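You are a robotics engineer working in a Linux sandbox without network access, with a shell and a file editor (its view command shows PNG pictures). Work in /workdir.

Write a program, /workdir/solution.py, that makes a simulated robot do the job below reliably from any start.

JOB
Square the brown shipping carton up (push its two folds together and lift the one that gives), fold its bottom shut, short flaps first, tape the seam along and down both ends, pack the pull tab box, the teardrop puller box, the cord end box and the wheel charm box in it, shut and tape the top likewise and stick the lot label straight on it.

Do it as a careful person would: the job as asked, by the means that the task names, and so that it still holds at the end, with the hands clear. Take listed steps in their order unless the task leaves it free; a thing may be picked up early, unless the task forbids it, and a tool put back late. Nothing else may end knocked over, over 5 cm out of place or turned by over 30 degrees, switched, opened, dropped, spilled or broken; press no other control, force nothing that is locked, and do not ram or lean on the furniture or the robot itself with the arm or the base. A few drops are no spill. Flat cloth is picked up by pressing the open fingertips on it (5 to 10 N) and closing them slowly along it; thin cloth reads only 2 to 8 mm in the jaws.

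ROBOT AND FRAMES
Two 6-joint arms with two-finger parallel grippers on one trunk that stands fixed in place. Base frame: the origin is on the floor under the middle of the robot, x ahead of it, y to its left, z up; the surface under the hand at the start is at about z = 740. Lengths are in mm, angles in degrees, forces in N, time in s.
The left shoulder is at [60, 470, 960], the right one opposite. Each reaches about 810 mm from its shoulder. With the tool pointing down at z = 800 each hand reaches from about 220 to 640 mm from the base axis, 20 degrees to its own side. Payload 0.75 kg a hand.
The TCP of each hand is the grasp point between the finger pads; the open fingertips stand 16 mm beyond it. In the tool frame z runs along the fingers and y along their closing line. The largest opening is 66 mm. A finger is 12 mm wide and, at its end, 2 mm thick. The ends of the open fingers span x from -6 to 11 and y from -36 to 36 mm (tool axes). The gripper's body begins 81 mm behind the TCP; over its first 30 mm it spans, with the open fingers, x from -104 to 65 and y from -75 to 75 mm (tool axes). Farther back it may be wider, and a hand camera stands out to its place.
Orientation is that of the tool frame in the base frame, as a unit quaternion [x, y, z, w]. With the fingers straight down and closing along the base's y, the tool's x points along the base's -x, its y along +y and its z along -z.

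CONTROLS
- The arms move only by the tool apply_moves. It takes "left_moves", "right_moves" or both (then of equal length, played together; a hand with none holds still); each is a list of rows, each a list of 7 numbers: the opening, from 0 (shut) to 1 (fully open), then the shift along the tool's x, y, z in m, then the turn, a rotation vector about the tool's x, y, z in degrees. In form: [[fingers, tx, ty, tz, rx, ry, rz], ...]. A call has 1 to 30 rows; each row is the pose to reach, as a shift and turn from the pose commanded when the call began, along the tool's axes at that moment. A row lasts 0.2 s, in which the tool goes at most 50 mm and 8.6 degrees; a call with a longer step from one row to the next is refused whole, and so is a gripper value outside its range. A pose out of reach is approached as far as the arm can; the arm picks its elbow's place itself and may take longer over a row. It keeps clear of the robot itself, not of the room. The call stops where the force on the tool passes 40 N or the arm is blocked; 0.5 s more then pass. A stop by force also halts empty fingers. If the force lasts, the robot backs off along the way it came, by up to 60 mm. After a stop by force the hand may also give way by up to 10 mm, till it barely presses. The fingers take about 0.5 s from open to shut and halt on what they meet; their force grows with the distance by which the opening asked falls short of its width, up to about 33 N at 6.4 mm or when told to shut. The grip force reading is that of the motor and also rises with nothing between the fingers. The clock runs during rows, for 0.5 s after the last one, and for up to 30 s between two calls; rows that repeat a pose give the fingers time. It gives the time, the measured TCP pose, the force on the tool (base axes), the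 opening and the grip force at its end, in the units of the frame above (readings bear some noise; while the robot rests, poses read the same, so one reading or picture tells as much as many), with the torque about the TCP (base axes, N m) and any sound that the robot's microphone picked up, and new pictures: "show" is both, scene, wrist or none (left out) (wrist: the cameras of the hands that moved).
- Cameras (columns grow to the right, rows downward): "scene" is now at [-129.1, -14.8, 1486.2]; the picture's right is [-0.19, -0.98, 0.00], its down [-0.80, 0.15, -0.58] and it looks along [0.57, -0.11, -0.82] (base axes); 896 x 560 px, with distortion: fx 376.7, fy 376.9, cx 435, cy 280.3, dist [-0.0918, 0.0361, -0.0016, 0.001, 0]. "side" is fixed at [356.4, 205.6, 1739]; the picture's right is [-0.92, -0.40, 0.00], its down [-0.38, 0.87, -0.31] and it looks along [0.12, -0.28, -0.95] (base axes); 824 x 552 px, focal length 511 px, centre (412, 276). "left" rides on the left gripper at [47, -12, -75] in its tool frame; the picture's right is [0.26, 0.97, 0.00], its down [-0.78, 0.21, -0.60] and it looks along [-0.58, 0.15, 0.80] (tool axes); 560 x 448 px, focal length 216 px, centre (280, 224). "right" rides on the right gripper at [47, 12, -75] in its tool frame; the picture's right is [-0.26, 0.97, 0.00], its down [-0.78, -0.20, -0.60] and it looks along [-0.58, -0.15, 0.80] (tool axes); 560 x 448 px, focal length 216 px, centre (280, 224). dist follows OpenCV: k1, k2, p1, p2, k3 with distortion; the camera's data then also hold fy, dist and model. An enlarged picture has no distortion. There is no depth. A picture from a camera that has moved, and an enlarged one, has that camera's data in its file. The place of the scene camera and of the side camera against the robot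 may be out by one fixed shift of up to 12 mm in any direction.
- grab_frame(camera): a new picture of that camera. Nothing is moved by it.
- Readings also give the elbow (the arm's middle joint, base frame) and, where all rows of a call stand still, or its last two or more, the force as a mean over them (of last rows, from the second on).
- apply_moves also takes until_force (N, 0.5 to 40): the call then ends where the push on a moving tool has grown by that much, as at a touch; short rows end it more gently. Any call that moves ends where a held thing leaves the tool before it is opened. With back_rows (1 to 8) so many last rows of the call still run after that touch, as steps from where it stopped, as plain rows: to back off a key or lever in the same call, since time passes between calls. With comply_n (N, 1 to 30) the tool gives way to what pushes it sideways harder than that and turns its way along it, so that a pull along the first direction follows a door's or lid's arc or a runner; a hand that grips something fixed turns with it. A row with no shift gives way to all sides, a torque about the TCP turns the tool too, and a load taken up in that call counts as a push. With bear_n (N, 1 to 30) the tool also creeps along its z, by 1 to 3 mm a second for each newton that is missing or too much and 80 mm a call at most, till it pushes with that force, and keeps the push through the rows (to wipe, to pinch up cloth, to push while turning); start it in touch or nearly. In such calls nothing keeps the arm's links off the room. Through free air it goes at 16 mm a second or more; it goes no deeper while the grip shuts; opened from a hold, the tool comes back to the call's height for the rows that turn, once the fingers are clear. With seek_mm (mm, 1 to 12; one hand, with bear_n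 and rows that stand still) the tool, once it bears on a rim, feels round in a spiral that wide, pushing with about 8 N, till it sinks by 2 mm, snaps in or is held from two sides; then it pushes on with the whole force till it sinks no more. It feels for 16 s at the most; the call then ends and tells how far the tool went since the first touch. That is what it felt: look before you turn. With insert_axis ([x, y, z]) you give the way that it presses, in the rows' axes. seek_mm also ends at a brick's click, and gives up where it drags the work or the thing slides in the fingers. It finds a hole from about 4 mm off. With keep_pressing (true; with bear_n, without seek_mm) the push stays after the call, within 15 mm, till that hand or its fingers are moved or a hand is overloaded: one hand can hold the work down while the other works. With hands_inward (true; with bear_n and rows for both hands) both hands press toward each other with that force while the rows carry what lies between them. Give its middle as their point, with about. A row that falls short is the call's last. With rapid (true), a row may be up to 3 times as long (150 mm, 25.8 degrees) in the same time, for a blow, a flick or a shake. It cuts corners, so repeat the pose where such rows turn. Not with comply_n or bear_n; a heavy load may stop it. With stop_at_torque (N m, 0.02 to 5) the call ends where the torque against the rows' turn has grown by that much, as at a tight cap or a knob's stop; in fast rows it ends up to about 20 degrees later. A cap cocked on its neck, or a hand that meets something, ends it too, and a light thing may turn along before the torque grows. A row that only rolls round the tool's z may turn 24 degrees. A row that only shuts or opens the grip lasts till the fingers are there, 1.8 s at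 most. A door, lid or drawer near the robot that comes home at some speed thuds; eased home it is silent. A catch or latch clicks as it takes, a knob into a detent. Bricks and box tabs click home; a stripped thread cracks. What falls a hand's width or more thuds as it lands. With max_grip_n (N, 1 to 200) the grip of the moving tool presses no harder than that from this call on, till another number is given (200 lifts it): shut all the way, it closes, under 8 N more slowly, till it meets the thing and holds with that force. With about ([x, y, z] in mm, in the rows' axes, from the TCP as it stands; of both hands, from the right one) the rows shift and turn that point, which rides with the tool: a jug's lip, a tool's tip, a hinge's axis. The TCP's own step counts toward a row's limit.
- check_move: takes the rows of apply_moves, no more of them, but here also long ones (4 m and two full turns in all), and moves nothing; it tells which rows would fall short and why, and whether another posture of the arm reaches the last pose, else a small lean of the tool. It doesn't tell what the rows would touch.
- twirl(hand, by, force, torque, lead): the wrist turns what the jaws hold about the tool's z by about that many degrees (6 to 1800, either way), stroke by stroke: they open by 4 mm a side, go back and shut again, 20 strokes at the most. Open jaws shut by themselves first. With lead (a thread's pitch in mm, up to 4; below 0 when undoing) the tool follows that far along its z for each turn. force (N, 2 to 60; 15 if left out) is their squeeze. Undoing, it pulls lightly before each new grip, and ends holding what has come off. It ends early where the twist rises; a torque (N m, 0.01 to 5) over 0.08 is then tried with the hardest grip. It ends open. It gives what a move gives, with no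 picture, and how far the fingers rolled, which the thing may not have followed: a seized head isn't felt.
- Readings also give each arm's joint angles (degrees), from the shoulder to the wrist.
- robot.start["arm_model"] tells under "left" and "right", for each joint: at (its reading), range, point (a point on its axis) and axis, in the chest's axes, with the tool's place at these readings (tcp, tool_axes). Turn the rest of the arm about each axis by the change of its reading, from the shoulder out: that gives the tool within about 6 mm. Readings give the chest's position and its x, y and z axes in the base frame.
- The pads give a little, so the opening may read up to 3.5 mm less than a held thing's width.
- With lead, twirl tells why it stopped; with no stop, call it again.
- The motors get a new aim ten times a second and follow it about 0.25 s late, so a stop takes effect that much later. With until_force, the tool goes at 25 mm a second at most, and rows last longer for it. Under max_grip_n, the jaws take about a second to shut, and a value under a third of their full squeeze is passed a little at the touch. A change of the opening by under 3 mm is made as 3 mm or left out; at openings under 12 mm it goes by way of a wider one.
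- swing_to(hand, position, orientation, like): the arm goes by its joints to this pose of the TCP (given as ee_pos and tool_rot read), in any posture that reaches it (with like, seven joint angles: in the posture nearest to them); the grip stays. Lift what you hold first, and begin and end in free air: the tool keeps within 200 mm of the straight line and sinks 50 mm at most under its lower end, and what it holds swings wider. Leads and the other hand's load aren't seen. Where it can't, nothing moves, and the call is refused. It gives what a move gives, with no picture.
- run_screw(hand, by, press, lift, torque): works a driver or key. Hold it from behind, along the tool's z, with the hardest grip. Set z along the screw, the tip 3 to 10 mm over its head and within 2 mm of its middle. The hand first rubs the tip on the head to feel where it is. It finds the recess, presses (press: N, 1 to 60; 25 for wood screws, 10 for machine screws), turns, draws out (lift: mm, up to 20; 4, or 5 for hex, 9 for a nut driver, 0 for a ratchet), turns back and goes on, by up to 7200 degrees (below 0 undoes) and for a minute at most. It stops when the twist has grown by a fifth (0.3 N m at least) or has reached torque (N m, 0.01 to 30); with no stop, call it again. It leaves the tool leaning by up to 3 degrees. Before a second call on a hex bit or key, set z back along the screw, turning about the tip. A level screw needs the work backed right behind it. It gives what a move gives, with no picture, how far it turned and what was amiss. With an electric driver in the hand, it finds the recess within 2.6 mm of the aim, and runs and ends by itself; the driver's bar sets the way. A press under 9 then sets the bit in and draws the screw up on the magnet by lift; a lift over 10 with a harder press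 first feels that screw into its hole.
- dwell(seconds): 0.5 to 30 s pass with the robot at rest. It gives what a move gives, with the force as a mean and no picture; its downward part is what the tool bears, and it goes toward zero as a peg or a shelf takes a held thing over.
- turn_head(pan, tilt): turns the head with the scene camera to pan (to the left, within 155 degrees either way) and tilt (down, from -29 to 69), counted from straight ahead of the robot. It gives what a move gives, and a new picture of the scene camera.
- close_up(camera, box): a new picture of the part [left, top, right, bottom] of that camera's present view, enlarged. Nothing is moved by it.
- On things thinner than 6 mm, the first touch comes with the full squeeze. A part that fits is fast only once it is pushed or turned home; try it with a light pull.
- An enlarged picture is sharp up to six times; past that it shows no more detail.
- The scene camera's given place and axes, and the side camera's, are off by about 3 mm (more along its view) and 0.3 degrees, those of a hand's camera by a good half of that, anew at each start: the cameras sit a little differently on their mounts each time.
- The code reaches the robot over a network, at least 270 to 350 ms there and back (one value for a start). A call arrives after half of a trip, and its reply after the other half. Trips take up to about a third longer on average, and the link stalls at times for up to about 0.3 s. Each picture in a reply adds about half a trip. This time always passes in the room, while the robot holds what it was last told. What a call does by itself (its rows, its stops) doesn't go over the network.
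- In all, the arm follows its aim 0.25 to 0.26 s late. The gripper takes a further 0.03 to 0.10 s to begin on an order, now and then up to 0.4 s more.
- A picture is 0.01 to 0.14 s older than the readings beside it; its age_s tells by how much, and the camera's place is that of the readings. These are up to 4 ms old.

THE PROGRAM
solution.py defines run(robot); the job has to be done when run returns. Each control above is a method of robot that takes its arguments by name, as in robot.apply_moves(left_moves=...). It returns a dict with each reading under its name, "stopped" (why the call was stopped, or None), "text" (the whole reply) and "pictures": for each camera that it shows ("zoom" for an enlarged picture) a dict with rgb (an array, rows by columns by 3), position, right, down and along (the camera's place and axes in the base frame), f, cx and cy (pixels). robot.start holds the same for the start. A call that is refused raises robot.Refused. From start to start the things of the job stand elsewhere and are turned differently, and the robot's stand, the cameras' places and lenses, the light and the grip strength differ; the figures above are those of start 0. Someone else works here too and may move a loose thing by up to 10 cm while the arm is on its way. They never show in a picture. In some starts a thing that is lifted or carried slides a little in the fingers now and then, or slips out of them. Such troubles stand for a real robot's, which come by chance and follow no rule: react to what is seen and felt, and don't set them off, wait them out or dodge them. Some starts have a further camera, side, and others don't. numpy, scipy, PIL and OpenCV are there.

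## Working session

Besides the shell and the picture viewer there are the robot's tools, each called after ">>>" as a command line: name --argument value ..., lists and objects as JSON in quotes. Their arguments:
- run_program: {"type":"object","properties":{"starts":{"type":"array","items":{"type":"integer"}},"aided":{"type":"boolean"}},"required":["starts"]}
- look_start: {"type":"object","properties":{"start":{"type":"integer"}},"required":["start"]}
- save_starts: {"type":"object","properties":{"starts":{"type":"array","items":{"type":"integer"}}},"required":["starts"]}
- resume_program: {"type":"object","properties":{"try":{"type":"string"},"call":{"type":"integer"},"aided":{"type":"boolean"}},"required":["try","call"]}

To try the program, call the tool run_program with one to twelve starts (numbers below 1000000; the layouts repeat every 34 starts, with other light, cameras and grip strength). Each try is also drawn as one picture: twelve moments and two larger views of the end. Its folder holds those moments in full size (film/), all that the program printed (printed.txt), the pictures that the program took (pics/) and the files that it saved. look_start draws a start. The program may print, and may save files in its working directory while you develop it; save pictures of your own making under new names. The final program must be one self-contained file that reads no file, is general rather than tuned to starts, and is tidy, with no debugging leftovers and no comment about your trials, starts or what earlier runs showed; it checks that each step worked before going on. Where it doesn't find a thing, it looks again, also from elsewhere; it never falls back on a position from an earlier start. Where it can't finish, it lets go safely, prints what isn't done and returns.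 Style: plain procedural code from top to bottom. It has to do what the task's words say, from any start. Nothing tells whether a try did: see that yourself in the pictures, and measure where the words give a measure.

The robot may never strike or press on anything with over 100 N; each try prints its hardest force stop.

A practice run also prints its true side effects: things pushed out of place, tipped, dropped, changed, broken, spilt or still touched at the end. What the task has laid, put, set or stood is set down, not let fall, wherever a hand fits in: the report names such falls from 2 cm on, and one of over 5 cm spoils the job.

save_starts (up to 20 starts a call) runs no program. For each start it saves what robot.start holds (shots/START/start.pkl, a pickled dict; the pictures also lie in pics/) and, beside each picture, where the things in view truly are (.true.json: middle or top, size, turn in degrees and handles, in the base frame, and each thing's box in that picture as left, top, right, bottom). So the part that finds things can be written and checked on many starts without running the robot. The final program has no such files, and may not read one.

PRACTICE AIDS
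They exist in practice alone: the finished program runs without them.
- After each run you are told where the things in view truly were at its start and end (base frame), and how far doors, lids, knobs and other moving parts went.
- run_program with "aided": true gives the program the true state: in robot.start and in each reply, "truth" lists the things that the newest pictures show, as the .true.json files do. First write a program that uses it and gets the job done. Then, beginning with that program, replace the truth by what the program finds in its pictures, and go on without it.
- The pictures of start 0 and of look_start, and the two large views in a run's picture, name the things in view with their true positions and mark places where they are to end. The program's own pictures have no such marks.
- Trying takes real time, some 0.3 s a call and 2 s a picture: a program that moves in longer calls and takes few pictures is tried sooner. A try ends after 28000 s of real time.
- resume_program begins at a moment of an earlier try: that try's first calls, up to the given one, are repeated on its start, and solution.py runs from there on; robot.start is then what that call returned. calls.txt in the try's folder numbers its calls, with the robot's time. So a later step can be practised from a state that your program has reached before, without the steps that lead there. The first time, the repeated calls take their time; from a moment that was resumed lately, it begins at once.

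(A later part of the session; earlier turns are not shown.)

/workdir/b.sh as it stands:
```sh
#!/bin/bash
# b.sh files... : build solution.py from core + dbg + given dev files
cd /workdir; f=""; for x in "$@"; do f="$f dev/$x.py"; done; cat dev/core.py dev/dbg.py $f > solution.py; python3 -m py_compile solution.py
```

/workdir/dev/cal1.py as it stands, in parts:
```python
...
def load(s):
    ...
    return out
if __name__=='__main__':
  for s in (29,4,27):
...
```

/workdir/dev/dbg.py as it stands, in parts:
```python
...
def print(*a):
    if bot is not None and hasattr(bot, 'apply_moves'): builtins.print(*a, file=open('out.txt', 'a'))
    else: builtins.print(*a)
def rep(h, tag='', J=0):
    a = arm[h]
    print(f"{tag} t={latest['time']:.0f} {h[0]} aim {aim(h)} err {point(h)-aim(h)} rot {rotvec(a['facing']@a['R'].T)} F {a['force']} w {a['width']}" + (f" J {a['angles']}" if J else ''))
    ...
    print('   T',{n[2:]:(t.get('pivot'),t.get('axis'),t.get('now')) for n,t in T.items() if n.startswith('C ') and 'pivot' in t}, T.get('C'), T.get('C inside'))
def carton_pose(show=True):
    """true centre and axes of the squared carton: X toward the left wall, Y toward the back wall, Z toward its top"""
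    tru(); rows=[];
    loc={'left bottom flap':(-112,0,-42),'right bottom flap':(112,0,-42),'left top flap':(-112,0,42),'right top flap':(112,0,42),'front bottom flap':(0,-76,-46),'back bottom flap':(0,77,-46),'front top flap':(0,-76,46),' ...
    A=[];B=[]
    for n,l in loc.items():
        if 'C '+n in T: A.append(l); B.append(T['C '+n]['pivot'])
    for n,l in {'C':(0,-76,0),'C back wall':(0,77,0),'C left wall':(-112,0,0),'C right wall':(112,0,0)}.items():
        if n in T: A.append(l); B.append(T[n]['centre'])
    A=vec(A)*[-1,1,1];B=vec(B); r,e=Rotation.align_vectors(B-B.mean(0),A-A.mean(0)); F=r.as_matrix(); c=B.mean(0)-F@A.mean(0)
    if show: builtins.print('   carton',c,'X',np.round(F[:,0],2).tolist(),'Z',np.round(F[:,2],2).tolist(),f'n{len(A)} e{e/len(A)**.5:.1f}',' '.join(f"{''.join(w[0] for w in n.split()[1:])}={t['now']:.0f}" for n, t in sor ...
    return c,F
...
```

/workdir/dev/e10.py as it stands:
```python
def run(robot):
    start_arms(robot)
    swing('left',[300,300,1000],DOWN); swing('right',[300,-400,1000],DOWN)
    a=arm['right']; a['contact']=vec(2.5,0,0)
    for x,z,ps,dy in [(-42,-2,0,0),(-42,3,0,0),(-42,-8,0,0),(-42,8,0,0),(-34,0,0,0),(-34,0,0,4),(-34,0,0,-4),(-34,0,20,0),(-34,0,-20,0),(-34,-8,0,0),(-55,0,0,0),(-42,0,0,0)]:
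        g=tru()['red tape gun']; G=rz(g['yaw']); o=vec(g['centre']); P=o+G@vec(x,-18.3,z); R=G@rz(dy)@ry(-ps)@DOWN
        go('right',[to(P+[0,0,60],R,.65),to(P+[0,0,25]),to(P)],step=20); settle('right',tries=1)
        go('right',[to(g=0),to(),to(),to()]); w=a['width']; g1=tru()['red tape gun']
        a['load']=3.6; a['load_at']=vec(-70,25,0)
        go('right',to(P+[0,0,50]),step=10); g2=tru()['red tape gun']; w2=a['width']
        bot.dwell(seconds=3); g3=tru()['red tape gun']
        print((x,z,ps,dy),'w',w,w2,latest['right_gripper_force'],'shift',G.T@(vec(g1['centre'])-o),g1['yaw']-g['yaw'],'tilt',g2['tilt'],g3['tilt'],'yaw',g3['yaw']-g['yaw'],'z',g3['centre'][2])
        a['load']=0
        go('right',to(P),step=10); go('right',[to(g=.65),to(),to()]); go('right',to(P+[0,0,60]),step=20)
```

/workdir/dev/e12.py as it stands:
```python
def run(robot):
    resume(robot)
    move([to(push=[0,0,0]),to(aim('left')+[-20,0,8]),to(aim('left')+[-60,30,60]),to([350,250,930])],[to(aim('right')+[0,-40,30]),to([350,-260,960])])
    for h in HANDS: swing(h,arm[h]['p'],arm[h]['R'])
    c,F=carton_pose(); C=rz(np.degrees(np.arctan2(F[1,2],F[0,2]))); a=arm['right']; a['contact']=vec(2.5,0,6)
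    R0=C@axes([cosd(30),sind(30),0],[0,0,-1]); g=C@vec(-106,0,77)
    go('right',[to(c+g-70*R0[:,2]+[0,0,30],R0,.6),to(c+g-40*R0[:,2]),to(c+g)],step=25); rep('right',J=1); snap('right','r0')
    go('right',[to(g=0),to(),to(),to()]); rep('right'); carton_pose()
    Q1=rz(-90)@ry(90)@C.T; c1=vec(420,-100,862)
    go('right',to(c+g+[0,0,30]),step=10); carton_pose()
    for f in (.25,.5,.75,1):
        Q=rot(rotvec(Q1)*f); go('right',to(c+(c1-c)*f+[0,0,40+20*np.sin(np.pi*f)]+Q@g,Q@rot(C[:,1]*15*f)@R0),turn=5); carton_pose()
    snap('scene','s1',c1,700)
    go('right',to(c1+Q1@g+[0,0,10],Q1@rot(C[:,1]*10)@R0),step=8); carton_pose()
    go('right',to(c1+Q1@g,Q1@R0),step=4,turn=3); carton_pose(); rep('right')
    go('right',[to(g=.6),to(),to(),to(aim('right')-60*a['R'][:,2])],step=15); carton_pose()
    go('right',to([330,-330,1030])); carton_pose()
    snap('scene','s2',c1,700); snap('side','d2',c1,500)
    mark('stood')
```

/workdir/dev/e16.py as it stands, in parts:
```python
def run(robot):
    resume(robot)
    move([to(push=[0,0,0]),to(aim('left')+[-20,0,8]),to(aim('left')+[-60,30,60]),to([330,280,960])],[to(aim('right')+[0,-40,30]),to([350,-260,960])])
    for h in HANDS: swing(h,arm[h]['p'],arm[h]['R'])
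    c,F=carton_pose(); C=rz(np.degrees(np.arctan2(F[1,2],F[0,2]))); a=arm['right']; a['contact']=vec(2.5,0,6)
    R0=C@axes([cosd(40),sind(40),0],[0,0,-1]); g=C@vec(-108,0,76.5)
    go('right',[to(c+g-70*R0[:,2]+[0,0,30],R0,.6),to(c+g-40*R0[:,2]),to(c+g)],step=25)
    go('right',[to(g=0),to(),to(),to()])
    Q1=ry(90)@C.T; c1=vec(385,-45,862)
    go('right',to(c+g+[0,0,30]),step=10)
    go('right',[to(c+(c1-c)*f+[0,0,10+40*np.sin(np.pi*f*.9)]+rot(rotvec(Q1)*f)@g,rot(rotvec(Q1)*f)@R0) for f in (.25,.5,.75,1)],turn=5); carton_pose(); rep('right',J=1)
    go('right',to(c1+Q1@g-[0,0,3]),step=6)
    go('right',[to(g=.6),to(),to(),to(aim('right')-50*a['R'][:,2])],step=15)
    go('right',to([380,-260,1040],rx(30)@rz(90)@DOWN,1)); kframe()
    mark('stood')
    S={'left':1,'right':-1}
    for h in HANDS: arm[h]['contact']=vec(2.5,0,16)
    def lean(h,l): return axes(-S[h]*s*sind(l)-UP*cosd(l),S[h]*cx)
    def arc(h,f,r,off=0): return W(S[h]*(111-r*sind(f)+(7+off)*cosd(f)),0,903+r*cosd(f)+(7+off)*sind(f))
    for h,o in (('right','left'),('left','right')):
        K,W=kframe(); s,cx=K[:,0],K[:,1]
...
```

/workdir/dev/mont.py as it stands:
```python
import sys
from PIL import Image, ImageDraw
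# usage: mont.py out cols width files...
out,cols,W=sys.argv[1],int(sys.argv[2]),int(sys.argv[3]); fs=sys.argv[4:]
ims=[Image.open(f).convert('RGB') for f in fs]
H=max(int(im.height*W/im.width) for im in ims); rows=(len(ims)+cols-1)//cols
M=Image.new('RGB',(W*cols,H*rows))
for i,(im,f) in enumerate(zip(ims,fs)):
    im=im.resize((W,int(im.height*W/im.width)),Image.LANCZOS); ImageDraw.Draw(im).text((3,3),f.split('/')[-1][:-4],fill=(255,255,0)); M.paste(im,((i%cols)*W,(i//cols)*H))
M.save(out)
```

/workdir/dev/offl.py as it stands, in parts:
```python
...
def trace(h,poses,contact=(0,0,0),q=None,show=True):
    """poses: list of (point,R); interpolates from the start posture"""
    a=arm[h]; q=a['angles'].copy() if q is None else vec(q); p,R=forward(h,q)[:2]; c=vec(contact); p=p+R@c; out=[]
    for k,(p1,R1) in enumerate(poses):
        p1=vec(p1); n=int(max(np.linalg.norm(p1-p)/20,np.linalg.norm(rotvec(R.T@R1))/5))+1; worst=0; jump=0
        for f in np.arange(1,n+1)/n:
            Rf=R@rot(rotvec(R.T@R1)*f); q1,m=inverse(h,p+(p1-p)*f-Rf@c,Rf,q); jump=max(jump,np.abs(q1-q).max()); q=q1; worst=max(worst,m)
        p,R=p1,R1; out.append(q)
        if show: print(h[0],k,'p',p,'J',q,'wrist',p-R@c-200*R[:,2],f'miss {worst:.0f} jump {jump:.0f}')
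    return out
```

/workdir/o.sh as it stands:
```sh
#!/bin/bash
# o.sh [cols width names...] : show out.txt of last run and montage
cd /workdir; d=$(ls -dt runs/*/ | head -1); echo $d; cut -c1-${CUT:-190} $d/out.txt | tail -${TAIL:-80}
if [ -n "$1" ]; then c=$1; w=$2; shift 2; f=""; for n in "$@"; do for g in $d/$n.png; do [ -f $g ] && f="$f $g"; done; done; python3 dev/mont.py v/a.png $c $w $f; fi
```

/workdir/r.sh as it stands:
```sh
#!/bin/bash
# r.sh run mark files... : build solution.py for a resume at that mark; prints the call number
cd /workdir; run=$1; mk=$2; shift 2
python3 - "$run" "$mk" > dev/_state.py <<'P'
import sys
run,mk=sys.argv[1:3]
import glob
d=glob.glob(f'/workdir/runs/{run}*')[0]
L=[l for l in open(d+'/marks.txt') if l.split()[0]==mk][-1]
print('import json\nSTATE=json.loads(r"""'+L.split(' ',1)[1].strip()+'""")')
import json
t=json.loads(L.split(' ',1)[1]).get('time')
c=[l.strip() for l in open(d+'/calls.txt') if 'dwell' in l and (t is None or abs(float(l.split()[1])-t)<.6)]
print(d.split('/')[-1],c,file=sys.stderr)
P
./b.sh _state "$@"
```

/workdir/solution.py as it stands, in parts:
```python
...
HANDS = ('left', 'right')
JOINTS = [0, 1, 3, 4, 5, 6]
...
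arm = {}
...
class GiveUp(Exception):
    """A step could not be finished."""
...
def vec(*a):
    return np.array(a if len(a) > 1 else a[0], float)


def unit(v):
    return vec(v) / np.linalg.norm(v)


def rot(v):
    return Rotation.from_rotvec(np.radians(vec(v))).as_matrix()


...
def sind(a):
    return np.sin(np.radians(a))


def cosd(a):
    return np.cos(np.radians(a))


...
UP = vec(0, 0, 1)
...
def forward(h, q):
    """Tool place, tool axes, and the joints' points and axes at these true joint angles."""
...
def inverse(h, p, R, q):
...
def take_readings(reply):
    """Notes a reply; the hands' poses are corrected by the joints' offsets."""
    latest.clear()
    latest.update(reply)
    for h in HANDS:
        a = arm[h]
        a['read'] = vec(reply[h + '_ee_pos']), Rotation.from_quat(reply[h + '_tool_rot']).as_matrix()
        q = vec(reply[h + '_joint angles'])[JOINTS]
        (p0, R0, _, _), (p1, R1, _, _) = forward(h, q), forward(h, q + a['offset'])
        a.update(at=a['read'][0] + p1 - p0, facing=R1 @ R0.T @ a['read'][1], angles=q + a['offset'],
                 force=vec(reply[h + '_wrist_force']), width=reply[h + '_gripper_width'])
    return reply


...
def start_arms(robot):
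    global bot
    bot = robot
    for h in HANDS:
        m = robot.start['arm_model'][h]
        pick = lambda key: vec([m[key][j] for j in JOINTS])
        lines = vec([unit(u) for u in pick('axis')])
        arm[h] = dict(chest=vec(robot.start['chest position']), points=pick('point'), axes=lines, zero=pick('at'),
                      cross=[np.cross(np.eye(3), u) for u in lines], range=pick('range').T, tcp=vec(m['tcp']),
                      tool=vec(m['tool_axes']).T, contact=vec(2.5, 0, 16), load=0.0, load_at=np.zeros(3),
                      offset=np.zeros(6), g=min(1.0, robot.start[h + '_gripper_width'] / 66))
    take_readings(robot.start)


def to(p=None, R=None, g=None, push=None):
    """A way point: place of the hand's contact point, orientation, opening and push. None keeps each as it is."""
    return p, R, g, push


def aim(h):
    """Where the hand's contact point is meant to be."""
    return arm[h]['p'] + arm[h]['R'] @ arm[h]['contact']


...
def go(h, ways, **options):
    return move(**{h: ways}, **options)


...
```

```bash
cd /workdir && CUT=150 TAIL=90 ./o.sh 2 700 dright dleft | sed 's/Z \[[^]]*\] n1. //'
```

```text
runs/037_start29/
 t=191 r aim [ 518.1 -195.3  988. ] err [0. 0. 0.] rot [0. 0. 0.] F [-20.5  -4.2  -2.7] w 65.5 J [  12.7   48.5   41.8 -126.1 -105.2   76.8]
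 t=191 l aim [369.8  20.7 919.9] err [0. 0. 0.] rot [-0.  0.  0.] F [-5.2 10.2  0.3] w 65.9 J [  55.2   15.3  113.7  171.6    4.2 -173.2]
   !! limit left [362.8  25.5 931.8] [  55.6   15.8  112.7  175.     3.7 -175. ]
   >> left hand out of reach, approached as far as the arm can: row 4 (row 4: joint 4, 6 at its end (1 is at the shoulder); short by 8.0 mm and 1.0 de
stopped: out of reach
5 lag [0. 0. 0.] [0. 0. 0.] F [-2.7 15.7  2.9] [17.8 -5.5 -1.6]
   carton [ 458.7 -279.5  816.1] X [-0.99, 0.12, 0.07] e10.3 bw=104 lw=76 rw=76
   !! limit left [363.7   7.3 941.3] [  56.7   17.1  109.   175.     2.4 -175. ]
   >> left hand out of reach, approached as far as the arm can: row 4 (row 4: joint 4, 6 at its end (1 is at the shoulder); short by 6.0 mm and 1.0 de
stopped: out of reach
10 lag [0. 0. 0.] [0. 0. 0.] F [ 5.2 11.3  1.1] [15.4 -4.6 -1.6]
   carton [ 458.7 -279.5  816.1] X [-0.99, 0.12, 0.07] e10.3 bw=104 lw=76 rw=76
   !! limit left [365.6 -11.  953.2] [  57.5   18.4  104.8  175.     0.3 -175. ]
   >> left hand out of reach, approached as far as the arm can: row 3 (row 3: joint 4, 6 at its end (1 is at the shoulder); short by 4.0 mm and 1.0 de
stopped: out of reach
15 lag [0. 0. 0.] [0. 0. 0.] F [ 7.   9.3 -1.1] [13.8 -4.4 -1.8]
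   carton [ 458.7 -279.5  816.1] X [-0.99, 0.12, 0.07] e10.3 bw=104 lw=76 rw=76
   !! limit left [ 357.1 -223.1  969.7] [  69.3   58.6   29.5  163.4  -35.4 -161.4]
   >> left hand out of reach, approached as far as the arm can: row 13 (row 13: joint 2 at its end (1 is at the shoulder); short by 6.0 mm and 0.0 deg
stopped: out of reach
20 lag [0. 0. 0.] [0. 0. 0.] F [2.6 5.6 1.2] [ 7.4 -3.2 -0.8]
   carton [ 458.7 -279.5  816.1] X [-0.99, 0.12, 0.07] e10.3 bw=104 lw=76 rw=76
   !! limit left [ 359.  -234.4  983. ] [  69.5   70.     3.4  167.   -47.3 -166.4]
   >> left hand out of reach, approached as far as the arm can: row 2 (row 2: the arm is stretched; short by 23.0 mm and 2.0 degrees)
stopped: out of reach
30 lag [0. 0. 0.] [0. 0. 0.] F [-4.9 -9.3 -3.2] [ 7.4 -2.5 -0.3]
   carton [ 458.7 -279.5  816.1] X [-0.99, 0.12, 0.07] e10.3 bw=104 lw=76 rw=76
   !! limit left [ 358.3 -236.1  978.6] [  69.6   70.     4.2  166.9  -46.2 -166.3]
   >> left hand out of reach, approached as far as the arm can: row 2 (row 2: the arm is stretched; short by 22.0 mm and 2.0 degrees)
stopped: out of reach
45 lag [0. 0. 0.] [0. 0. 0.] F [ 1.9  2.4 -2.1] [ 6.4 -1.9  0.3]
   carton [ 458.7 -279.5  816.1] X [-0.99, 0.12, 0.07] e10.3 bw=104 lw=76 rw=76
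   !! limit left [ 359.1 -235.8  992.5] [  69.3   68.3    7.7  167.2  -43.9 -166.6]
   >> left hand out of reach, approached as far as the arm can: row 2 (row 2: the arm is stretched; short by 10.0 mm and 1.0 degrees)
stopped: out of reach
60 lag [0. 0. 0.] [0. 0. 0.] F [ -6.6 -16.1  -2.7] [ 5.5 -2.1  0.2]
   carton [ 458.7 -279.5  816.1] X [-0.99, 0.12, 0.07] e10.3 bw=104 lw=76 rw=76
   !! limit left [ 362.  -235.2 1004.4] [  69.1   65.9   11.2  166.8  -40.8 -166. ]
   >> left hand out of reach, approached as far as the arm can: row 3 (row 3: the arm is stretched; short by 10.0 mm and 1.0 degrees)
stopped: out of reach
75 lag [0. 0. 0.] [0. 0. 0.] F [2.4 5.7 2.7] [ 5.3 -1.8  0. ]
   carton [ 458.7 -279.5  816.1] X [-0.99, 0.12, 0.07] e10.3 bw=104 lw=76 rw=76
   !! limit left [ 365.  -233.2 1040.8] [  68.8   62.7   13.   166.2  -38.6 -165.2]
   >> left hand out of reach, approached as far as the arm can: row 15 (row 15: the arm is stretched; short by 11.0 mm and 0.0 degrees)
stopped: out of reach
90 lag [0. 0. 0.] [0. 0. 0.] F [0.1 1.5 3.6] [-3.7  1.4  1.2]
   carton [ 458.7 -279.5  816.1] X [-0.99, 0.12, 0.07] e10.3 bw=104 lw=76 rw=76
   !! limit left [ 377.4 -250.8  976.1] [  68.2   66.1   20.2  162.8  -26.  -160.9]
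   >> left hand out of reach, approached as far as the arm can: row 1 (row 1: joint 2 at its end (1 is at the shoulder); short by 8.0 mm and 1.0 degre
stopped: out of reach
   carton [ 458.7 -279.5  816.1] X [-0.99, 0.12, 0.07] e10.3 bw=104 lw=76 rw=76
   carton [ 458.7 -279.5  816.1] X [-0.99, 0.12, 0.07] e10.3 bw=104 lw=76 rw=76
   !! limit right [ 528.3 -214.5 1010.2] [  12.6   45.3   42.7 -130.9 -103.5   79.8]
   >> right hand out of reach, approached as far as the arm can: row 9 (row 9: joint 4, 5 at its end (1 is at the shoulder); short by 4.0 mm and 4.0 d
stopped: out of reach
   !! limit right [ 559.6 -281.6 1044.2] [  17.4   38.5   35.4 -171.2 -102.6  111.1]
(15, 66) t=240 r aim [ 541.2 -289.3  890. ] err [5.2 2.4 7.6] rot [ 0.7 -1.3  0. ] F [2.6 1.  6.6] w 65.4
   carton [ 459.1 -279.5  816.1] X [-0.99, 0.12, 0.07] e10.5 bw=104 lw=76 rw=76
   carton [ 460.5 -279.8  815.3] X [-0.99, 0.12, 0.08] e11.4 bw=106 lw=74 rw=74
   !! limit right [ 553.5 -290.2 1003.7] [  17.6   33.9   51.  -173.6  -92.4  110.7]
   >> right hand out of reach, approached as far as the arm can: row 2 (row 2: joint 4 at its end (1 is at the shoulder); short by 11.0 mm and 5.0 deg
stopped: out of reach
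(25, 66) t=252 r aim [ 542.9 -289.5  880. ] err [ 9.7 -0.9 15.5] rot [ 0.8 -2.3 -0.5] F [14.8  3.8 14.6] w 64.8
   carton [ 463.7 -280.2  814.2] X [-0.99, 0.13, 0.09] e13.4 bw=108 lw=72 rw=72
   carton [ 464.7 -280.2  813.9] X [-0.99, 0.11, 0.09] e13.8 bw=109 lw=71 rw=71
   !! limit right [ 555.8 -290.5 1003.7] [  17.4   33.9   51.  -173.5  -91.9  111.5]
   >> right hand out of reach, approached as far as the arm can: row 2 (row 2: joint 4 at its end (1 is at the shoulder); short by 10.0 mm and 5.0 deg
stopped: out of reach
(25, 45) t=264 r aim [ 557.6 -291.   880. ] err [ 5.7  1.9 13.5] rot [ 0.8 -1.4  0. ] F [6.7 1.5 8. ] w 44.3
   carton [ 466.1 -280.5  813.5] X [-0.99, 0.11, 0.1] e14.5 bw=110 lw=70 rw=70
   carton [ 458.2 -279.5  816.1] X [-0.99, 0.12, 0.07] e10.1 bw=104 lw=76 rw=76
   !! limit right [ 558.4 -290.5 1006.2] [  17.6   35.    48.6 -174.3  -93.4  112.7]
   >> right hand out of reach, approached as far as the arm can: row 1 (row 1: joint 4 at its end (1 is at the shoulder); short by 3.0 mm and 3.0 degr
stopped: out of reach
(25, 32) t=276 r aim [ 557.5 -291.3  880. ] err [ 9.  -0.8 16.7] rot [ 0.8 -2.3 -0.6] F [ 5.4  0.5 11.8] w 31.5
   carton [ 460.9 -279.8  815. ] X [-0.99, 0.13, 0.08] e11.8 bw=106 lw=74 rw=74
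   carton [ 444.7 -277.8  818.3] X [-0.99, 0.12, 0.02] e3.1 bw=94 lw=86 rw=86
   !! limit right [ 549.4 -289.9 1006.2] [  18.    31.9   53.9 -174.2  -90.5  112.9]
   >> right hand out of reach, approached as far as the arm can: row 1 (row 1: joint 4 at its end (1 is at the shoulder); short by 3.0 mm and 4.0 degr
stopped: out of reach
(25, 22) t=289 r aim [ 548.9 -290.8  880. ] err [11.5 -0.7 21. ] rot [ 1.5 -3.1 -0.6] F [10.5  3.7 17.7] w 21.7
   carton [ 449.1 -278.3  817.7] X [-0.99, 0.13, 0.04] e5.6 bw=98 lw=82 rw=82
   carton [ 438.3 -277.1  818.4] X [-0.99, 0.13, 0.0] e0.8 bw=90 lw=90 rw=90
   !! limit right [ 538.  -289.  1006.2] [  18.5   28.4   60.  -174.3  -87.1  113.3]
   >> right hand out of reach, approached as far as the arm can: row 1 (row 1: joint 4 at its end (1 is at the shoulder); short by 4.0 mm and 4.0 degr
stopped: out of reach
(25, 14) t=301 r aim [ 546.4 -290.8  880. ] err [11.4  1.4 21.7] rot [ 1.2 -3.  -0.3] F [ 3.6  0.  17.1] w 13.5
   carton [ 442.4 -277.4  818.3] X [-0.99, 0.13, 0.02] e2.0 bw=93 lw=87 rw=87
   carton [ 438.3 -277.   818.4] X [-0.99, 0.13, 0.0] e0.7 bw=90 lw=90 rw=90
   carton [ 438.3 -277.   818.4] X [-0.99, 0.13, 0.0] e0.7 bw=90 lw=90 rw=90
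```

```bash
cd /workdir && head -14 runs/037_start29/out.txt | cut -c1-170; python3 - <<'E'
import pickle
s=pickle.load(open('shots/29/start.pkl','rb'))
import numpy as np
for h in ('left','right'):
    m=s['arm_model'][h]
    for k in ('at','range','point','axis','tcp'): print(h,k,np.round(m[k],1).tolist())
E
```

```text
   carton [529.2 -20.6 818.4] X [0.02, 1.0, -0.0] Z [1.0, -0.02, -0.0] n10 e0.7 bw=90 lw=90 rw=90
   >> right hand out of reach, approached as far as the arm can: row 9 (row 9: the arm can't take that pose from this posture; short by 6.0 mm and 4.0 degrees)
stopped: out of reach
   carton [472.2 -29.8 876.2] X [0.03, 1.0, -0.0] Z [0.81, -0.03, -0.58] n10 e2.3 bw=93 lw=87 rw=87
 t=149 r aim [ 429.8  -29.8 1004.8] err [0. 0. 0.] rot [-0.  0. -0.] F [ 0.8  3.3 -5.1] w 2.5 J [ 52.3  13.3 103.8 -82.4   6.   21.1]
   >> right hand out of reach, approached as far as the arm can: row 1 (row 1: joint 4 at its end (1 is at the shoulder); short by 13.0 mm and 3.0 degrees)
stopped: out of reach
   carton [446.1 -70.  872. ] X [-0.43, 0.9, 0.03] Z [0.74, 0.37, -0.56] n10 e4.7 bw=96 lw=84 rw=84
   carton [445.9 -70.1 872. ] X [-0.43, 0.9, 0.03] Z [0.74, 0.37, -0.56] n10 e4.8 bw=96 lw=84 rw=84
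 t=164 l aim [394.7  36.2 898. ] err [ 1.4 -1.1  4.9] rot [-0.1 -0.5  0.1] F [-5.4  8.2  3.7] w 65.9 J [  47.    18.7  112.3  109.8   14.7 -120.8]
 t=164 r aim [ 500.6 -183.6  965. ] err [ 1.5 -0.2 20.4] rot [ 1.4 -2.  -0.1] F [17.1  4.2  0.6] w 65.5 J [  13.7   38.4   60.8 -125.8  -93.2   73.5]
5 lag [-0.1  1.7 16.6] [-2.5  1.3  5.1] F [-4.  20.1 -0.9] [ 8.8 -1.2  3.8]
   carton [ 458.7 -279.5  816.1] X [-0.99, 0.12, 0.07] Z [0.12, 0.99, 0.0] n11 e10.3 bw=104 lw=76 rw=76
10 lag [-1.1  1.6 15.9] [-2.9  1.5  5.3] F [-4.9 20.5 -1.3] [ 9.1 -1.1  3.3]
left at [40.2, 5.3, 0.0, 80.3, 0.0, 95.2, 40.0]
left range [[-175.0, 175.0], [-104.0, 70.0], [0.0, 0.0], [2.0, 178.0], [-175.0, 175.0], [-105.0, 126.0], [-175.0, 175.0]]
left point [[60.0, 470.0, -48.0], [60.0, 470.0, 0.0], [60.0, 470.0, 0.0], [126.6, 413.7, 293.2], [279.0, 285.1, 308.4], [355.2, 220.7, 316.0], [354.0, 221.8, 211.3]]
left axis [[0.0, 0.0, -1.0], [0.6, 0.8, 0.0], [0.0, 0.0, 0.0], [0.6, 0.8, 0.0], [-0.8, 0.6, -0.1], [0.6, 0.8, -0.0], [0.0, -0.0, 1.0]]
left tcp [353.0, 222.7, 116.3]
right at [62.2, 27.6, 0.0, 51.0, 0.0, 102.3, 61.9]
right range [[-175.0, 175.0], [-104.0, 70.0], [0.0, 0.0], [2.0, 178.0], [-175.0, 175.0], [-105.0, 126.0], [-175.0, 175.0]]
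right point [[60.0, -470.0, -48.1], [60.0, -470.0, 0.0], [60.0, -470.0, 0.0], [149.5, -300.2, 238.1], [240.9, -126.7, 277.5], [286.6, -40.0, 297.2], [285.8, -41.4, 192.5]]
right axis [[0.0, 0.0, 1.0], [-0.9, 0.5, 0.0], [0.0, 0.0, 0.0], [-0.9, 0.5, 0.0], [0.5, 0.9, 0.2], [-0.9, 0.5, 0.0], [-0.0, -0.0, -1.0]]
right tcp [285.1, -42.8, 97.5]
```

```bash
cd /workdir && cat > dev/dry.py <<'E'
"""dry.py [start]: plays solution.py on a kinematic stand-in; prints per-call joint margins where they are poor"""
import sys,pickle,builtins,traceback,numpy as np
G={'__name__':'sol'}; exec(compile(open('/workdir/solution.py').read(),'solution.py','exec'),G); globals().update({k:v for k,v in G.items() if k not in('print','__name__')})
VERB='-v' in sys.argv
class Dry:
    class Refused(Exception): pass
    def __init__(s,st):
        s.start=st; s.q={h:vec(st[h+'_joint angles'])[JOINTS] for h in HANDS}; s.t=0; s.g={h:1 for h in HANDS}; s.cmd={}
        start_arms(s)
        if 'STATE' in G:
            for h in HANDS: s.q[h]=vec(G['STATE'][h]['q'])-vec(G['STATE'][h].get('offset',[0]*6)); s.cmd[h]=tuple(map(vec,G['STATE'][h]['sent']))
            s.start={**st,**s.reply(),'arm_model':st['arm_model']}
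    def reply(s):
        r={'stopped':None,'text':'','time':s.t,'chest position':s.start['chest position']}
        for h in HANDS:
            p,R=forward(h,s.q[h])[:2]
            r.update({h+'_ee_pos':p,h+'_tool_rot':Rotation.from_matrix(R).as_quat(),h+'_joint angles':np.insert(s.q[h],2,0),h+'_wrist_force':np.zeros(3),h+'_torque':np.zeros(3),h+'_gripper_width':66*s.g[h],h+'_gripper_force':0})
        return r
    def line(s): return [f.lineno-OFFS for f in traceback.extract_stack() if f.filename=='solution.py' and f.lineno>OFFS][-2:]
    def apply_moves(s,**k):
        for h in HANDS:
            if h+'_moves' not in k: continue
            p0,R0=s.cmd[h]; Q=[s.q[h]]; miss=0
            for r in k[h+'_moves']:
                s.cmd[h]=p0+R0@vec(r[1:4])*1000,R0@rot(r[4:]); s.g[h]=r[0]; q,m=inverse(h,*s.cmd[h],Q[-1]); Q.append(q); miss=max(miss,m)
            Q=vec(Q); s.q[h]=Q[-1]; lo,hi=arm[h]['range']; mar=np.minimum(Q-lo,hi-Q).min(0); jump=np.abs(np.diff(Q,axis=0)).max()
            bad=[f'miss {miss:.0f}']*int(miss>1)+[f'elbow {Q[:,2].min():.0f}']*int(Q[:,2].min()<42)+[f'pitch {np.abs(Q[:,4]).min():.0f}']*int(np.abs(Q[:,4]).min()<17)+[f'j{mar.argmin()} margin {mar.min():.0f}']*int(mar.min()<8)+[f'jump {jump:.0f}']*int(jump>22)
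            if bad or VERB: print('L',s.line(),h[0],aim(h).round(),Q[-1].round(),*bad)
        s.t+=.2*len(r)+1; return s.reply()
    def swing_to(s,hand,position,orientation,like=None):
        s.cmd[hand]=vec(position),Rotation.from_quat(orientation).as_matrix(); s.q[hand],m=inverse(hand,*s.cmd[hand],vec(like)[JOINTS])
        if m>1 or VERB: print('L',s.line(),'swing',hand,s.q[hand].round(),round(m))
        return s.reply()
    def dwell(s,seconds): return s.reply()
OFFS=open('/workdir/solution.py').read().split('# ---- end of aids')[0].count('\n')+1+(2 if 'STATE' in G else 0)
G['DRY']=True; G['print']=lambda *a:None
for n in ('snap','mark','others','angs','rep'): G[n]=lambda *a,**k:None
G['carton_pose']=lambda show=True:G['EXPECT']
G['feel']=lambda *a,**k:True
st=pickle.load(open('/workdir/shots/29/start.pkl','rb'))
G['run'](Dry(st)); print('dry done')
E
cat >> dev/dbg.py <<'E'
DRY=False; EXPECT=None
def expect(c,X,Z):
    global EXPECT
    EXPECT=vec(c),np.column_stack([unit(X),np.cross(unit(Z),unit(X)),unit(Z)])
_send=send
def send(rows,**o):
    if not _send(rows,**o):
        for h in HANDS: rep(h,'abort',J=1)
        raise GiveUp('stopped')
    return True
# ---- end of aids
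E
python3 - <<'E'
s=open('/workdir/dev/e16.py').read()
s=s.replace("    c,F=carton_pose(); C=rz","    expect([529,-21,818],[0,1,0],[1,0,0])\n    c,F=carton_pose(); C=rz").replace("    go('right',to(c1+Q1@g-[0,0,3]),step=6)\n","    go('right',to(c1+Q1@g-[0,0,3]),step=6); expect(c1,[0,1,0],-UP)\n")
s=s.replace("cosd(40),sind(40)","cosd(30),sind(30)")
open('/workdir/dev/e16.py','w').write(s)
E
./r.sh 023 over e16 2>/dev/null; python3 dev/dry.py -v | awk 'NR<16 || /[a-z]+ [0-9]+$/ || NR%5==0' | head -50
```

```text
L [3] l [330. 280. 960.] [ 56. -19. 137. -50.  45.  -1.] j1 margin 8
L [3] r [ 350. -260.  960.] [ 23.  -6. 117.  33.  59.  12.]
L [4] swing left [ 56. -18. 137. -50.  45.  -1.] 0
L [4] swing right [ 23.  -5. 117.  33.  58.  12.] 0
L [8] r [421. -21. 894.] [  64.   40.  108. -148.   65.   71.]
L [9] r [421. -21. 894.] [  64.   40.  108. -148.   65.   71.]
L [11] r [421. -21. 924.] [  64.   34.  110. -146.   62.   68.]
L [12] r [462. -45. 992.] [ 40.  34.  56.  20.  72. -56.]
L [13] r [462. -45. 967.] [ 40.  34.  61.  21.  67. -59.]
L [14] r [ 462.  -70. 1010.] [ 38.  28.  59.  20.  74. -58.]
L [15] r [ 380. -260. 1040.] [ 20.  -4. 101.  26.  74. -79.]
L [23] l [385.  73. 898.] [  34.   22.  108.   80.   44. -114.]
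L [23] r [ 385. -171.  965.] [  22.    7.  115.   63.   57. -110.]
L [25] r [ 385. -158.  965.] [  24.    8.  113.   63.   56. -109.]
L [25] r [ 385. -152.  964.] [  25.    8.  113.   64.   55. -108.]
L [25] r [ 385. -114.  935.] [  31.   14.  111.   68.   49. -111.]
L [23] l [385.  81. 965.] [  33.   14.  105.   69.   48. -100.]
L [25] l [385.  53. 961.] [ 36.  17. 101.  69.  45. -97.]
L [25] l [385.  19. 910.] [  40.   25.  100.   76.   40. -105.]
L [33] r [ 385. -135.  980.] [47. 21. 70. -4. 87. 44.]
L [32] r [ 385. -138.  880.] [47. 25. 84. -4. 70. 44.]
L [31] r [ 385. -135.  880.] [47. 27. 83. -4. 70. 44.]
L [33] r [ 385. -135.  980.] [47. 21. 70. -4. 87. 45.]
```

>>> resume_program --try "023_start29" --call 63 --aided true

```text
start 29: the program crashed; ended at 224 s after 91 calls; force stops 0; side effects: none; picture: runs/038_start29/film.png
truly, at the start (base frame, mm): pull tab box middle [355.0, 142.0, 757.0], turned -127.0 degrees; brown shipping carton inside top [474.0, -34.0, 818.0], turned -92.0 degrees; teardrop puller box middle [342.0, 263.0, 757.0], turned 54.0 degrees; cord end box middle [557.0, 146.0, 757.0], turned -133.0 degrees; wheel charm box middle [495.0, 263.0, 757.0], turned 129.0 degrees; lot label middle [654.0, 215.0, 815.0], turned -90.0 degrees; brown shipping carton left bottom flap middle [435.0, 2.0, 748.0], turned to 0.0 degrees (shut 90.0, open 0.0); brown shipping carton front bottom flap middle [430.0, -33.0, 742.0], turned to 0.0 degrees (shut 90.0, open 0.0); brown shipping carton back bottom flap middle [425.0, -182.0, 751.0], turned to 0.0 degrees (shut 90.0, open 0.0); brown shipping carton right bottom flap middle [428.0, -218.0, 744.0], turned to -0.0 degrees (shut 90.0, open 0.0); brown shipping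 carton left wall middle [515.0, 0.0, 748.0], turned to 2.0 degrees (shut 90.0, open 0.0); brown shipping carton back wall middle [509.0, -185.0, 751.0], turned to 178.0 degrees (shut 90.0, open 0.0); brown shipping carton left top flap middle [595.0, -3.0, 748.0], turned to 0.0 degrees (shut 90.0, open 0.0); label feeder middle [680.0, 215.0, 777.0], turned -90.0 degrees; brown shipping carton front top flap middle [597.0, -38.0, 742.0], turned to 0.0 degrees (shut 90.0, open 0.0)
truly, at the end (base frame, mm): brown shipping carton middle [335.0, -117.0, 861.0], turned -21.0 degrees; pull tab box middle [355.0, 142.0, 757.0], turned -127.0 degrees; brown shipping carton inside top [362.0, -45.0, 901.0], turned -21.0 degrees; teardrop puller box middle [342.0, 263.0, 757.0], turned 54.0 degrees; cord end box middle [561.0, 175.0, 757.0], turned -135.0 degrees; wheel charm box middle [495.0, 263.0, 757.0], turned 129.0 degrees; lot label middle [654.0, 215.0, 815.0], turned -90.0 degrees; brown shipping carton right bottom flap middle [490.0, -100.0, 941.0], turned to 1.4 degrees (shut 90.0, open 0.0); brown shipping carton back bottom flap middle [438.0, -2.0, 945.0], turned to -0.9 degrees (shut 90.0, open 0.0); brown shipping carton left bottom flap middle [283.0, -20.0, 941.0], turned to 1.2 degrees (shut 90.0, open 0.0); brown shipping carton back wall middle [438.0, -3.0, 861.0], turned to 112.0 degrees (shut 90.0, open 0.0); brown shipping carton left wall middle [282.0, -19.0, 861.0], turned to 68.0 degrees (shut 90.0, open 0.0); brown shipping carton right wall middle [491.0, -100.0, 861.0], turned to 68.0 degrees (shut 90.0, open 0.0); brown shipping carton front bottom flap middle [335.0, -117.0, 945.0], turned to -1.1 degrees (shut 90.0, open 0.0); brown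 shipping carton back top flap middle [438.0, -3.0, 778.0], turned to -0.1 degrees (shut 90.0, open 0.0); brown shipping carton left top flap middle [283.0, -20.0, 782.0], turned to 1.2 degrees (shut 90.0, open 0.0)
truly, parts that move: brown shipping carton left bottom flap turns from 90 (shut) to 0 (open) degrees: 0 at the start, -1.2 to 1.9 on the way, 1.2 at the end; brown shipping carton front bottom flap turns from 90 (shut) to 0 (open) degrees: 0 at the start, -1.5 to 0 on the way, -1.1 at the end; brown shipping carton back bottom flap turns from 90 (shut) to 0 (open) degrees: 0 at the start, -2.5 to 1.5 on the way, -0.9 at the end; brown shipping carton right bottom flap turns from 90 (shut) to 0 (open) degrees: -0 at the start, -0.5 to 4.5 on the way, 1.4 at the end; brown shipping carton left wall turns from 90 (shut) to 0 (open) degrees: 2 at the start, 2 to 90.3 on the way, 68 at the end; brown shipping carton back wall turns from 90 (shut) to 0 (open) degrees: 178 at the start, 89.7 to 178 on the way, 112 at the end; brown shipping carton left top flap turns from 90 (shut) to 0 (open) degrees: 0 at the start, 0 to 1.3 on the way, 1.2 at the end; brown shipping carton front top flap turns from 90 (shut) to 0 (open) degrees: 0 at the start, -0.1 to 1.2 on the way, -0.1 at the end
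Traceback (most recent call last):
  File "solution.py", line 473, in run
    go('right',[to(W(-110,0,1010),RV,1),to(W(-90,0,980)),to(W(-90,0,905-depth))],step=12)
    ~~^^^^^^^^^^^^^^^^^^^^^^^^^^^^^^^^^^^^^^^^^^^^^^^^^^^^^^^^^^^^^^^^^^^^^^^^^^^^^^^^^^^
  File "solution.py", line 262, in go
    return move(**{h: ways}, **options)
  File "solution.py", line 258, in move
    return send(rows, **options)
  File "solution.py", line 438, in send
    raise GiveUp('stopped')
<run_path>.GiveUp: stopped
```

```bash
cd /workdir && CUT=150 TAIL=90 ./o.sh 2 700 dright dleft | sed 's/Z \[[^]]*\] n[0-9]* //'
```

```text
runs/038_start29/
   carton [529.2 -20.6 818.4] X [0.02, 1.0, -0.0] e0.7 bw=90 lw=90 rw=90
   carton [386.5 -49.2 873.2] X [0.01, 1.0, -0.02] e2.0 bbf=-2 bw=93 lw=87 rw=87
 t=151 r aim [461.5 -45.  992.4] err [ 0.2 -1.8  0.4] rot [-0.2 -0.1  0.3] F [-13.5 -10.9  -5. ] w 2.5 J [ 38.8  33.6  57.1  24.1  71.1 -55.8]
   carton [386.6 -48.  861.2] X [0.02, 1.0, 0.0] e1.9 bw=93 lw=87 rw=87
   carton [386.6 -48.  861.2] X [0.02, 1.0, 0.0] e1.9 bw=93 lw=87 rw=87
 t=165 l aim [388.9  70.  898. ] err [-2.2 -0.  -0.5] rot [ 0.  -0.3 -0. ] F [-8.3  6.1  1.9] w 65.9 J [  34.3   22.2  107.6   77.3   44.5 -114.2]
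 t=165 r aim [ 384.2 -174.   965. ] err [0.1 0.  1.7] rot [-0.2  0.1  0.1] F [ 1.6 -0.2  4.7] w 65.9 J [  20.6    5.8  116.2   66.5   55.9 -107.8]
5 lag [-0.1  2.2  1.8] [-0.5 -1.3 -0.7] F [-4.6 -6.1  0.6] [ 6.3 -7.5  3.6]
   carton [388.3 -48.5 861.2] X [-0.01, 1.0, 0.0] e1.9 bw=93 lw=87 rbf=2 rw=87
10 lag [-2.   3.1  0.2] [-0.4 -0.6 -0.5] F [-4.8 -7.   1.3] [ 5.1 -6.6  3. ]
   carton [395.2 -47.2 861.1] X [-0.06, 1.0, 0.01] e4.9 bw=97 lw=83 rbf=4 rw=83
15 lag [-2.2  4.   1.2] [-0.5 -0.  -0.3] F [-6.2 -6.3  1.4] [ 6.  -6.4  2.2]
   carton [408.8 -44.2 861. ] X [-0.15, 0.99, 0.01] e10.3 bw=104 lw=76 rbf=4 rw=76
20 lag [-1.6  2.7  0.4] [-0.6  0.3 -0.4] F [-5.8 -7.8  1.7] [ 5.  -5.9  3.4]
   carton [417.4 -41.4 861. ] X [-0.21, 0.98, 0.01] e14.1 bw=109 lw=71 rbf=4 rw=71
30 lag [-0.3  3.   0.2] [-0.7  0.6 -0.3] F [-5.7 -6.9  1.4] [ 3.4 -4.   2.6]
   carton [429.4 -36.  860.9] X [-0.3, 0.96, 0.02] e19.7 bw=116 lw=64 rbf=4 rw=64
45 lag [-0.4  2.1  1.3] [-0.8  0.8 -0.3] F [-5.  -7.7  2.3] [ 3.6 -3.9  3.2]
   carton [437.4 -31.7 860.9] X [-0.35, 0.94, 0.02] e22.9 bw=121 lw=59 rbf=2 rw=59
60 lag [-1.7  5.3  3.1] [-0.8  1.2 -0.2] F [-5.8 -4.6  3.1] [ 3.4 -3.7  2. ]
   carton [438.6 -29.8 860.9] X [-0.37, 0.93, 0.02] e24.5 bw=123 lw=57 rbf=3 rw=57
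75 lag [-3.2  3.6  0.4] [-0.8  1.4 -0.3] F [-2.1  0.8  4.7] [ 3.  -3.6  1.1]
   carton [432.9 -27.3 860.9] X [-0.39, 0.92, 0.02] e26.0 bw=125 lw=55 rbf=3 rw=55
90 lag [-3.9  3.8  0.4] [-0.8  1.5 -0.4] F [-1.   2.6  5.8] [ 3.  -2.4  1.7]
   carton [431.6 -26.4 861.2] X [-0.41, 0.91, 0.02] e26.5 bw=126 lw=54 rbf=2 rw=54
   carton [430.9 -58.1 861.2] X [-0.49, 0.87, 0.0] e16.5 bw=113 lw=67 rw=67
   carton [430.9 -58.1 861.2] X [-0.49, 0.87, 0.0] e16.5 bw=113 lw=67 rw=67
 t=193 r aim [ 488.5 -161.1  898. ] err [0.5 0.  4.1] rot [ 0.4 -0.6  0. ] F [ 2.5 -0.5  7. ] w 65.7 J [  16.8   45.    65.    53.4   87.9 -114. ]
 t=193 l aim [369.5  51.9 965. ] err [ 1.1 -0.4 -2.1] rot [ 0.2 -0.3 -0.2] F [-5.7  8.9  2.1] w 65.9 J [ 49.7   7.  115.7  72.7   9.4 -79.3]
5 lag [-0.5  1.3 -1.5] [ 0.9 -0.3  0.4] F [10.1 -2.   2.3] [-1.8  2.   3.1]
   carton [427.3 -64.9 861. ] X [-0.59, 0.81, -0.01] e14.6 bw=110 lbf=2 lw=70 rw=70
10 lag [-1.1  1.4  0.3] [ 0.7 -0.6 -0.4] F [10.6 -2.   2.1] [-0.4  0.3  2.7]
   carton [424.7 -69.8 861. ] X [-0.64, 0.77, -0.01] e14.2 bw=110 lbf=2 lw=70 rw=70
15 lag [ 0.1  0.8 -0.2] [ 0.7 -0.8 -1. ] F [ 9.6 -2.   3.4] [-0.2  0.8  2.9]
   carton [422.6 -73.6 861. ] X [-0.68, 0.73, -0.01] e14.6 bw=110 lbf=2 lw=70 rw=70
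20 lag [ 0.1  0.6 -1. ] [ 0.9 -1.1 -1.5] F [11.6 -2.1  2.4] [-1.2 -0.2  3.2]
   carton [418.9 -78.5 860.9] X [-0.71, 0.71, -0.01] e17.3 bw=113 lbf=2 lw=67 rw=67
30 lag [0.3 0.6 1. ] [ 0.8 -1.2 -1.9] F [10.  -2.   3.1] [-0.9 -1.   3.1]
   carton [414.4 -86.8 860.9] X [-0.75, 0.66, -0.02] e21.3 bw=119 lbf=2 lw=61 rw=61
45 lag [ 0.3 -0.2  0.3] [ 0.7 -1.1 -2. ] F [ 9.9 -1.3  3.7] [-1.2 -1.8  2.4]
   carton [409.6 -96.2 860.9] X [-0.8, 0.61, -0.02] e25.4 bw=124 lbf=2 lw=56 rw=56
60 lag [-0.1  0.9  1.6] [ 0.7 -1.2 -2.3] F [ 9.6 -1.2  4.5] [-0.3 -1.2  2.3]
   carton [406.7 -99.6 860.8] X [-0.82, 0.58, -0.02] e26.3 bw=126 lbf=2 lw=54 rw=54
75 lag [-0.8  0.3  1.8] [ 0.8 -1.4 -3. ] F [ 8.5 -1.   4.6] [-0.8 -1.6  1.9]
   carton [ 408.3 -101.4  860.8] X [-0.82, 0.57, -0.02] e27.6 bw=128 lbf=2 lw=52 rw=52
90 lag [-1.2 -0.9  2.3] [ 0.5 -1.5 -3.2] F [ 0.7 -0.4  4.2] [ 0.3 -1.7  1.3]
   carton [ 409.4 -102.2  860.8] X [-0.83, 0.56, -0.02] e28.3 bw=128 lbf=2 lw=52 rw=52
   carton [388.7 -67.9 860.9] X [-0.86, 0.51, -0.01] e16.5 bw=112 lw=68 rw=68
   carton [388.7 -67.9 860.9] X [-0.86, 0.51, -0.01] e16.5 bw=112 lw=68 rw=68
   !! limit right [ 484.6 -121.9 1026. ] [ 39.3  47.7  21.8  -0.  110.3 -20. ]
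   >> right hand out of reach, approached as far as the arm can: row 12 (row 12: the arm is stretched; short by 4.0 mm and 2.0 degrees)
stopped: out of reach
abort t=224 l aim [370.2  46.5 977.7] err [0. 0. 0.] rot [-0. -0.  0.] F [ 5.3 -5.9 -4.7] w 65.9 J [ 50.3   6.1 113.4  54.4  10.6 -59.9]
abort t=224 r aim [ 483.4 -125.6 1003.3] err [0. 0. 0.] rot [ 0. -0. -0.] F [-6.4 -4.4 -0.5] w 65.9 J [ 39.   51.1  15.9   0.7 112.8 -21.7]
```

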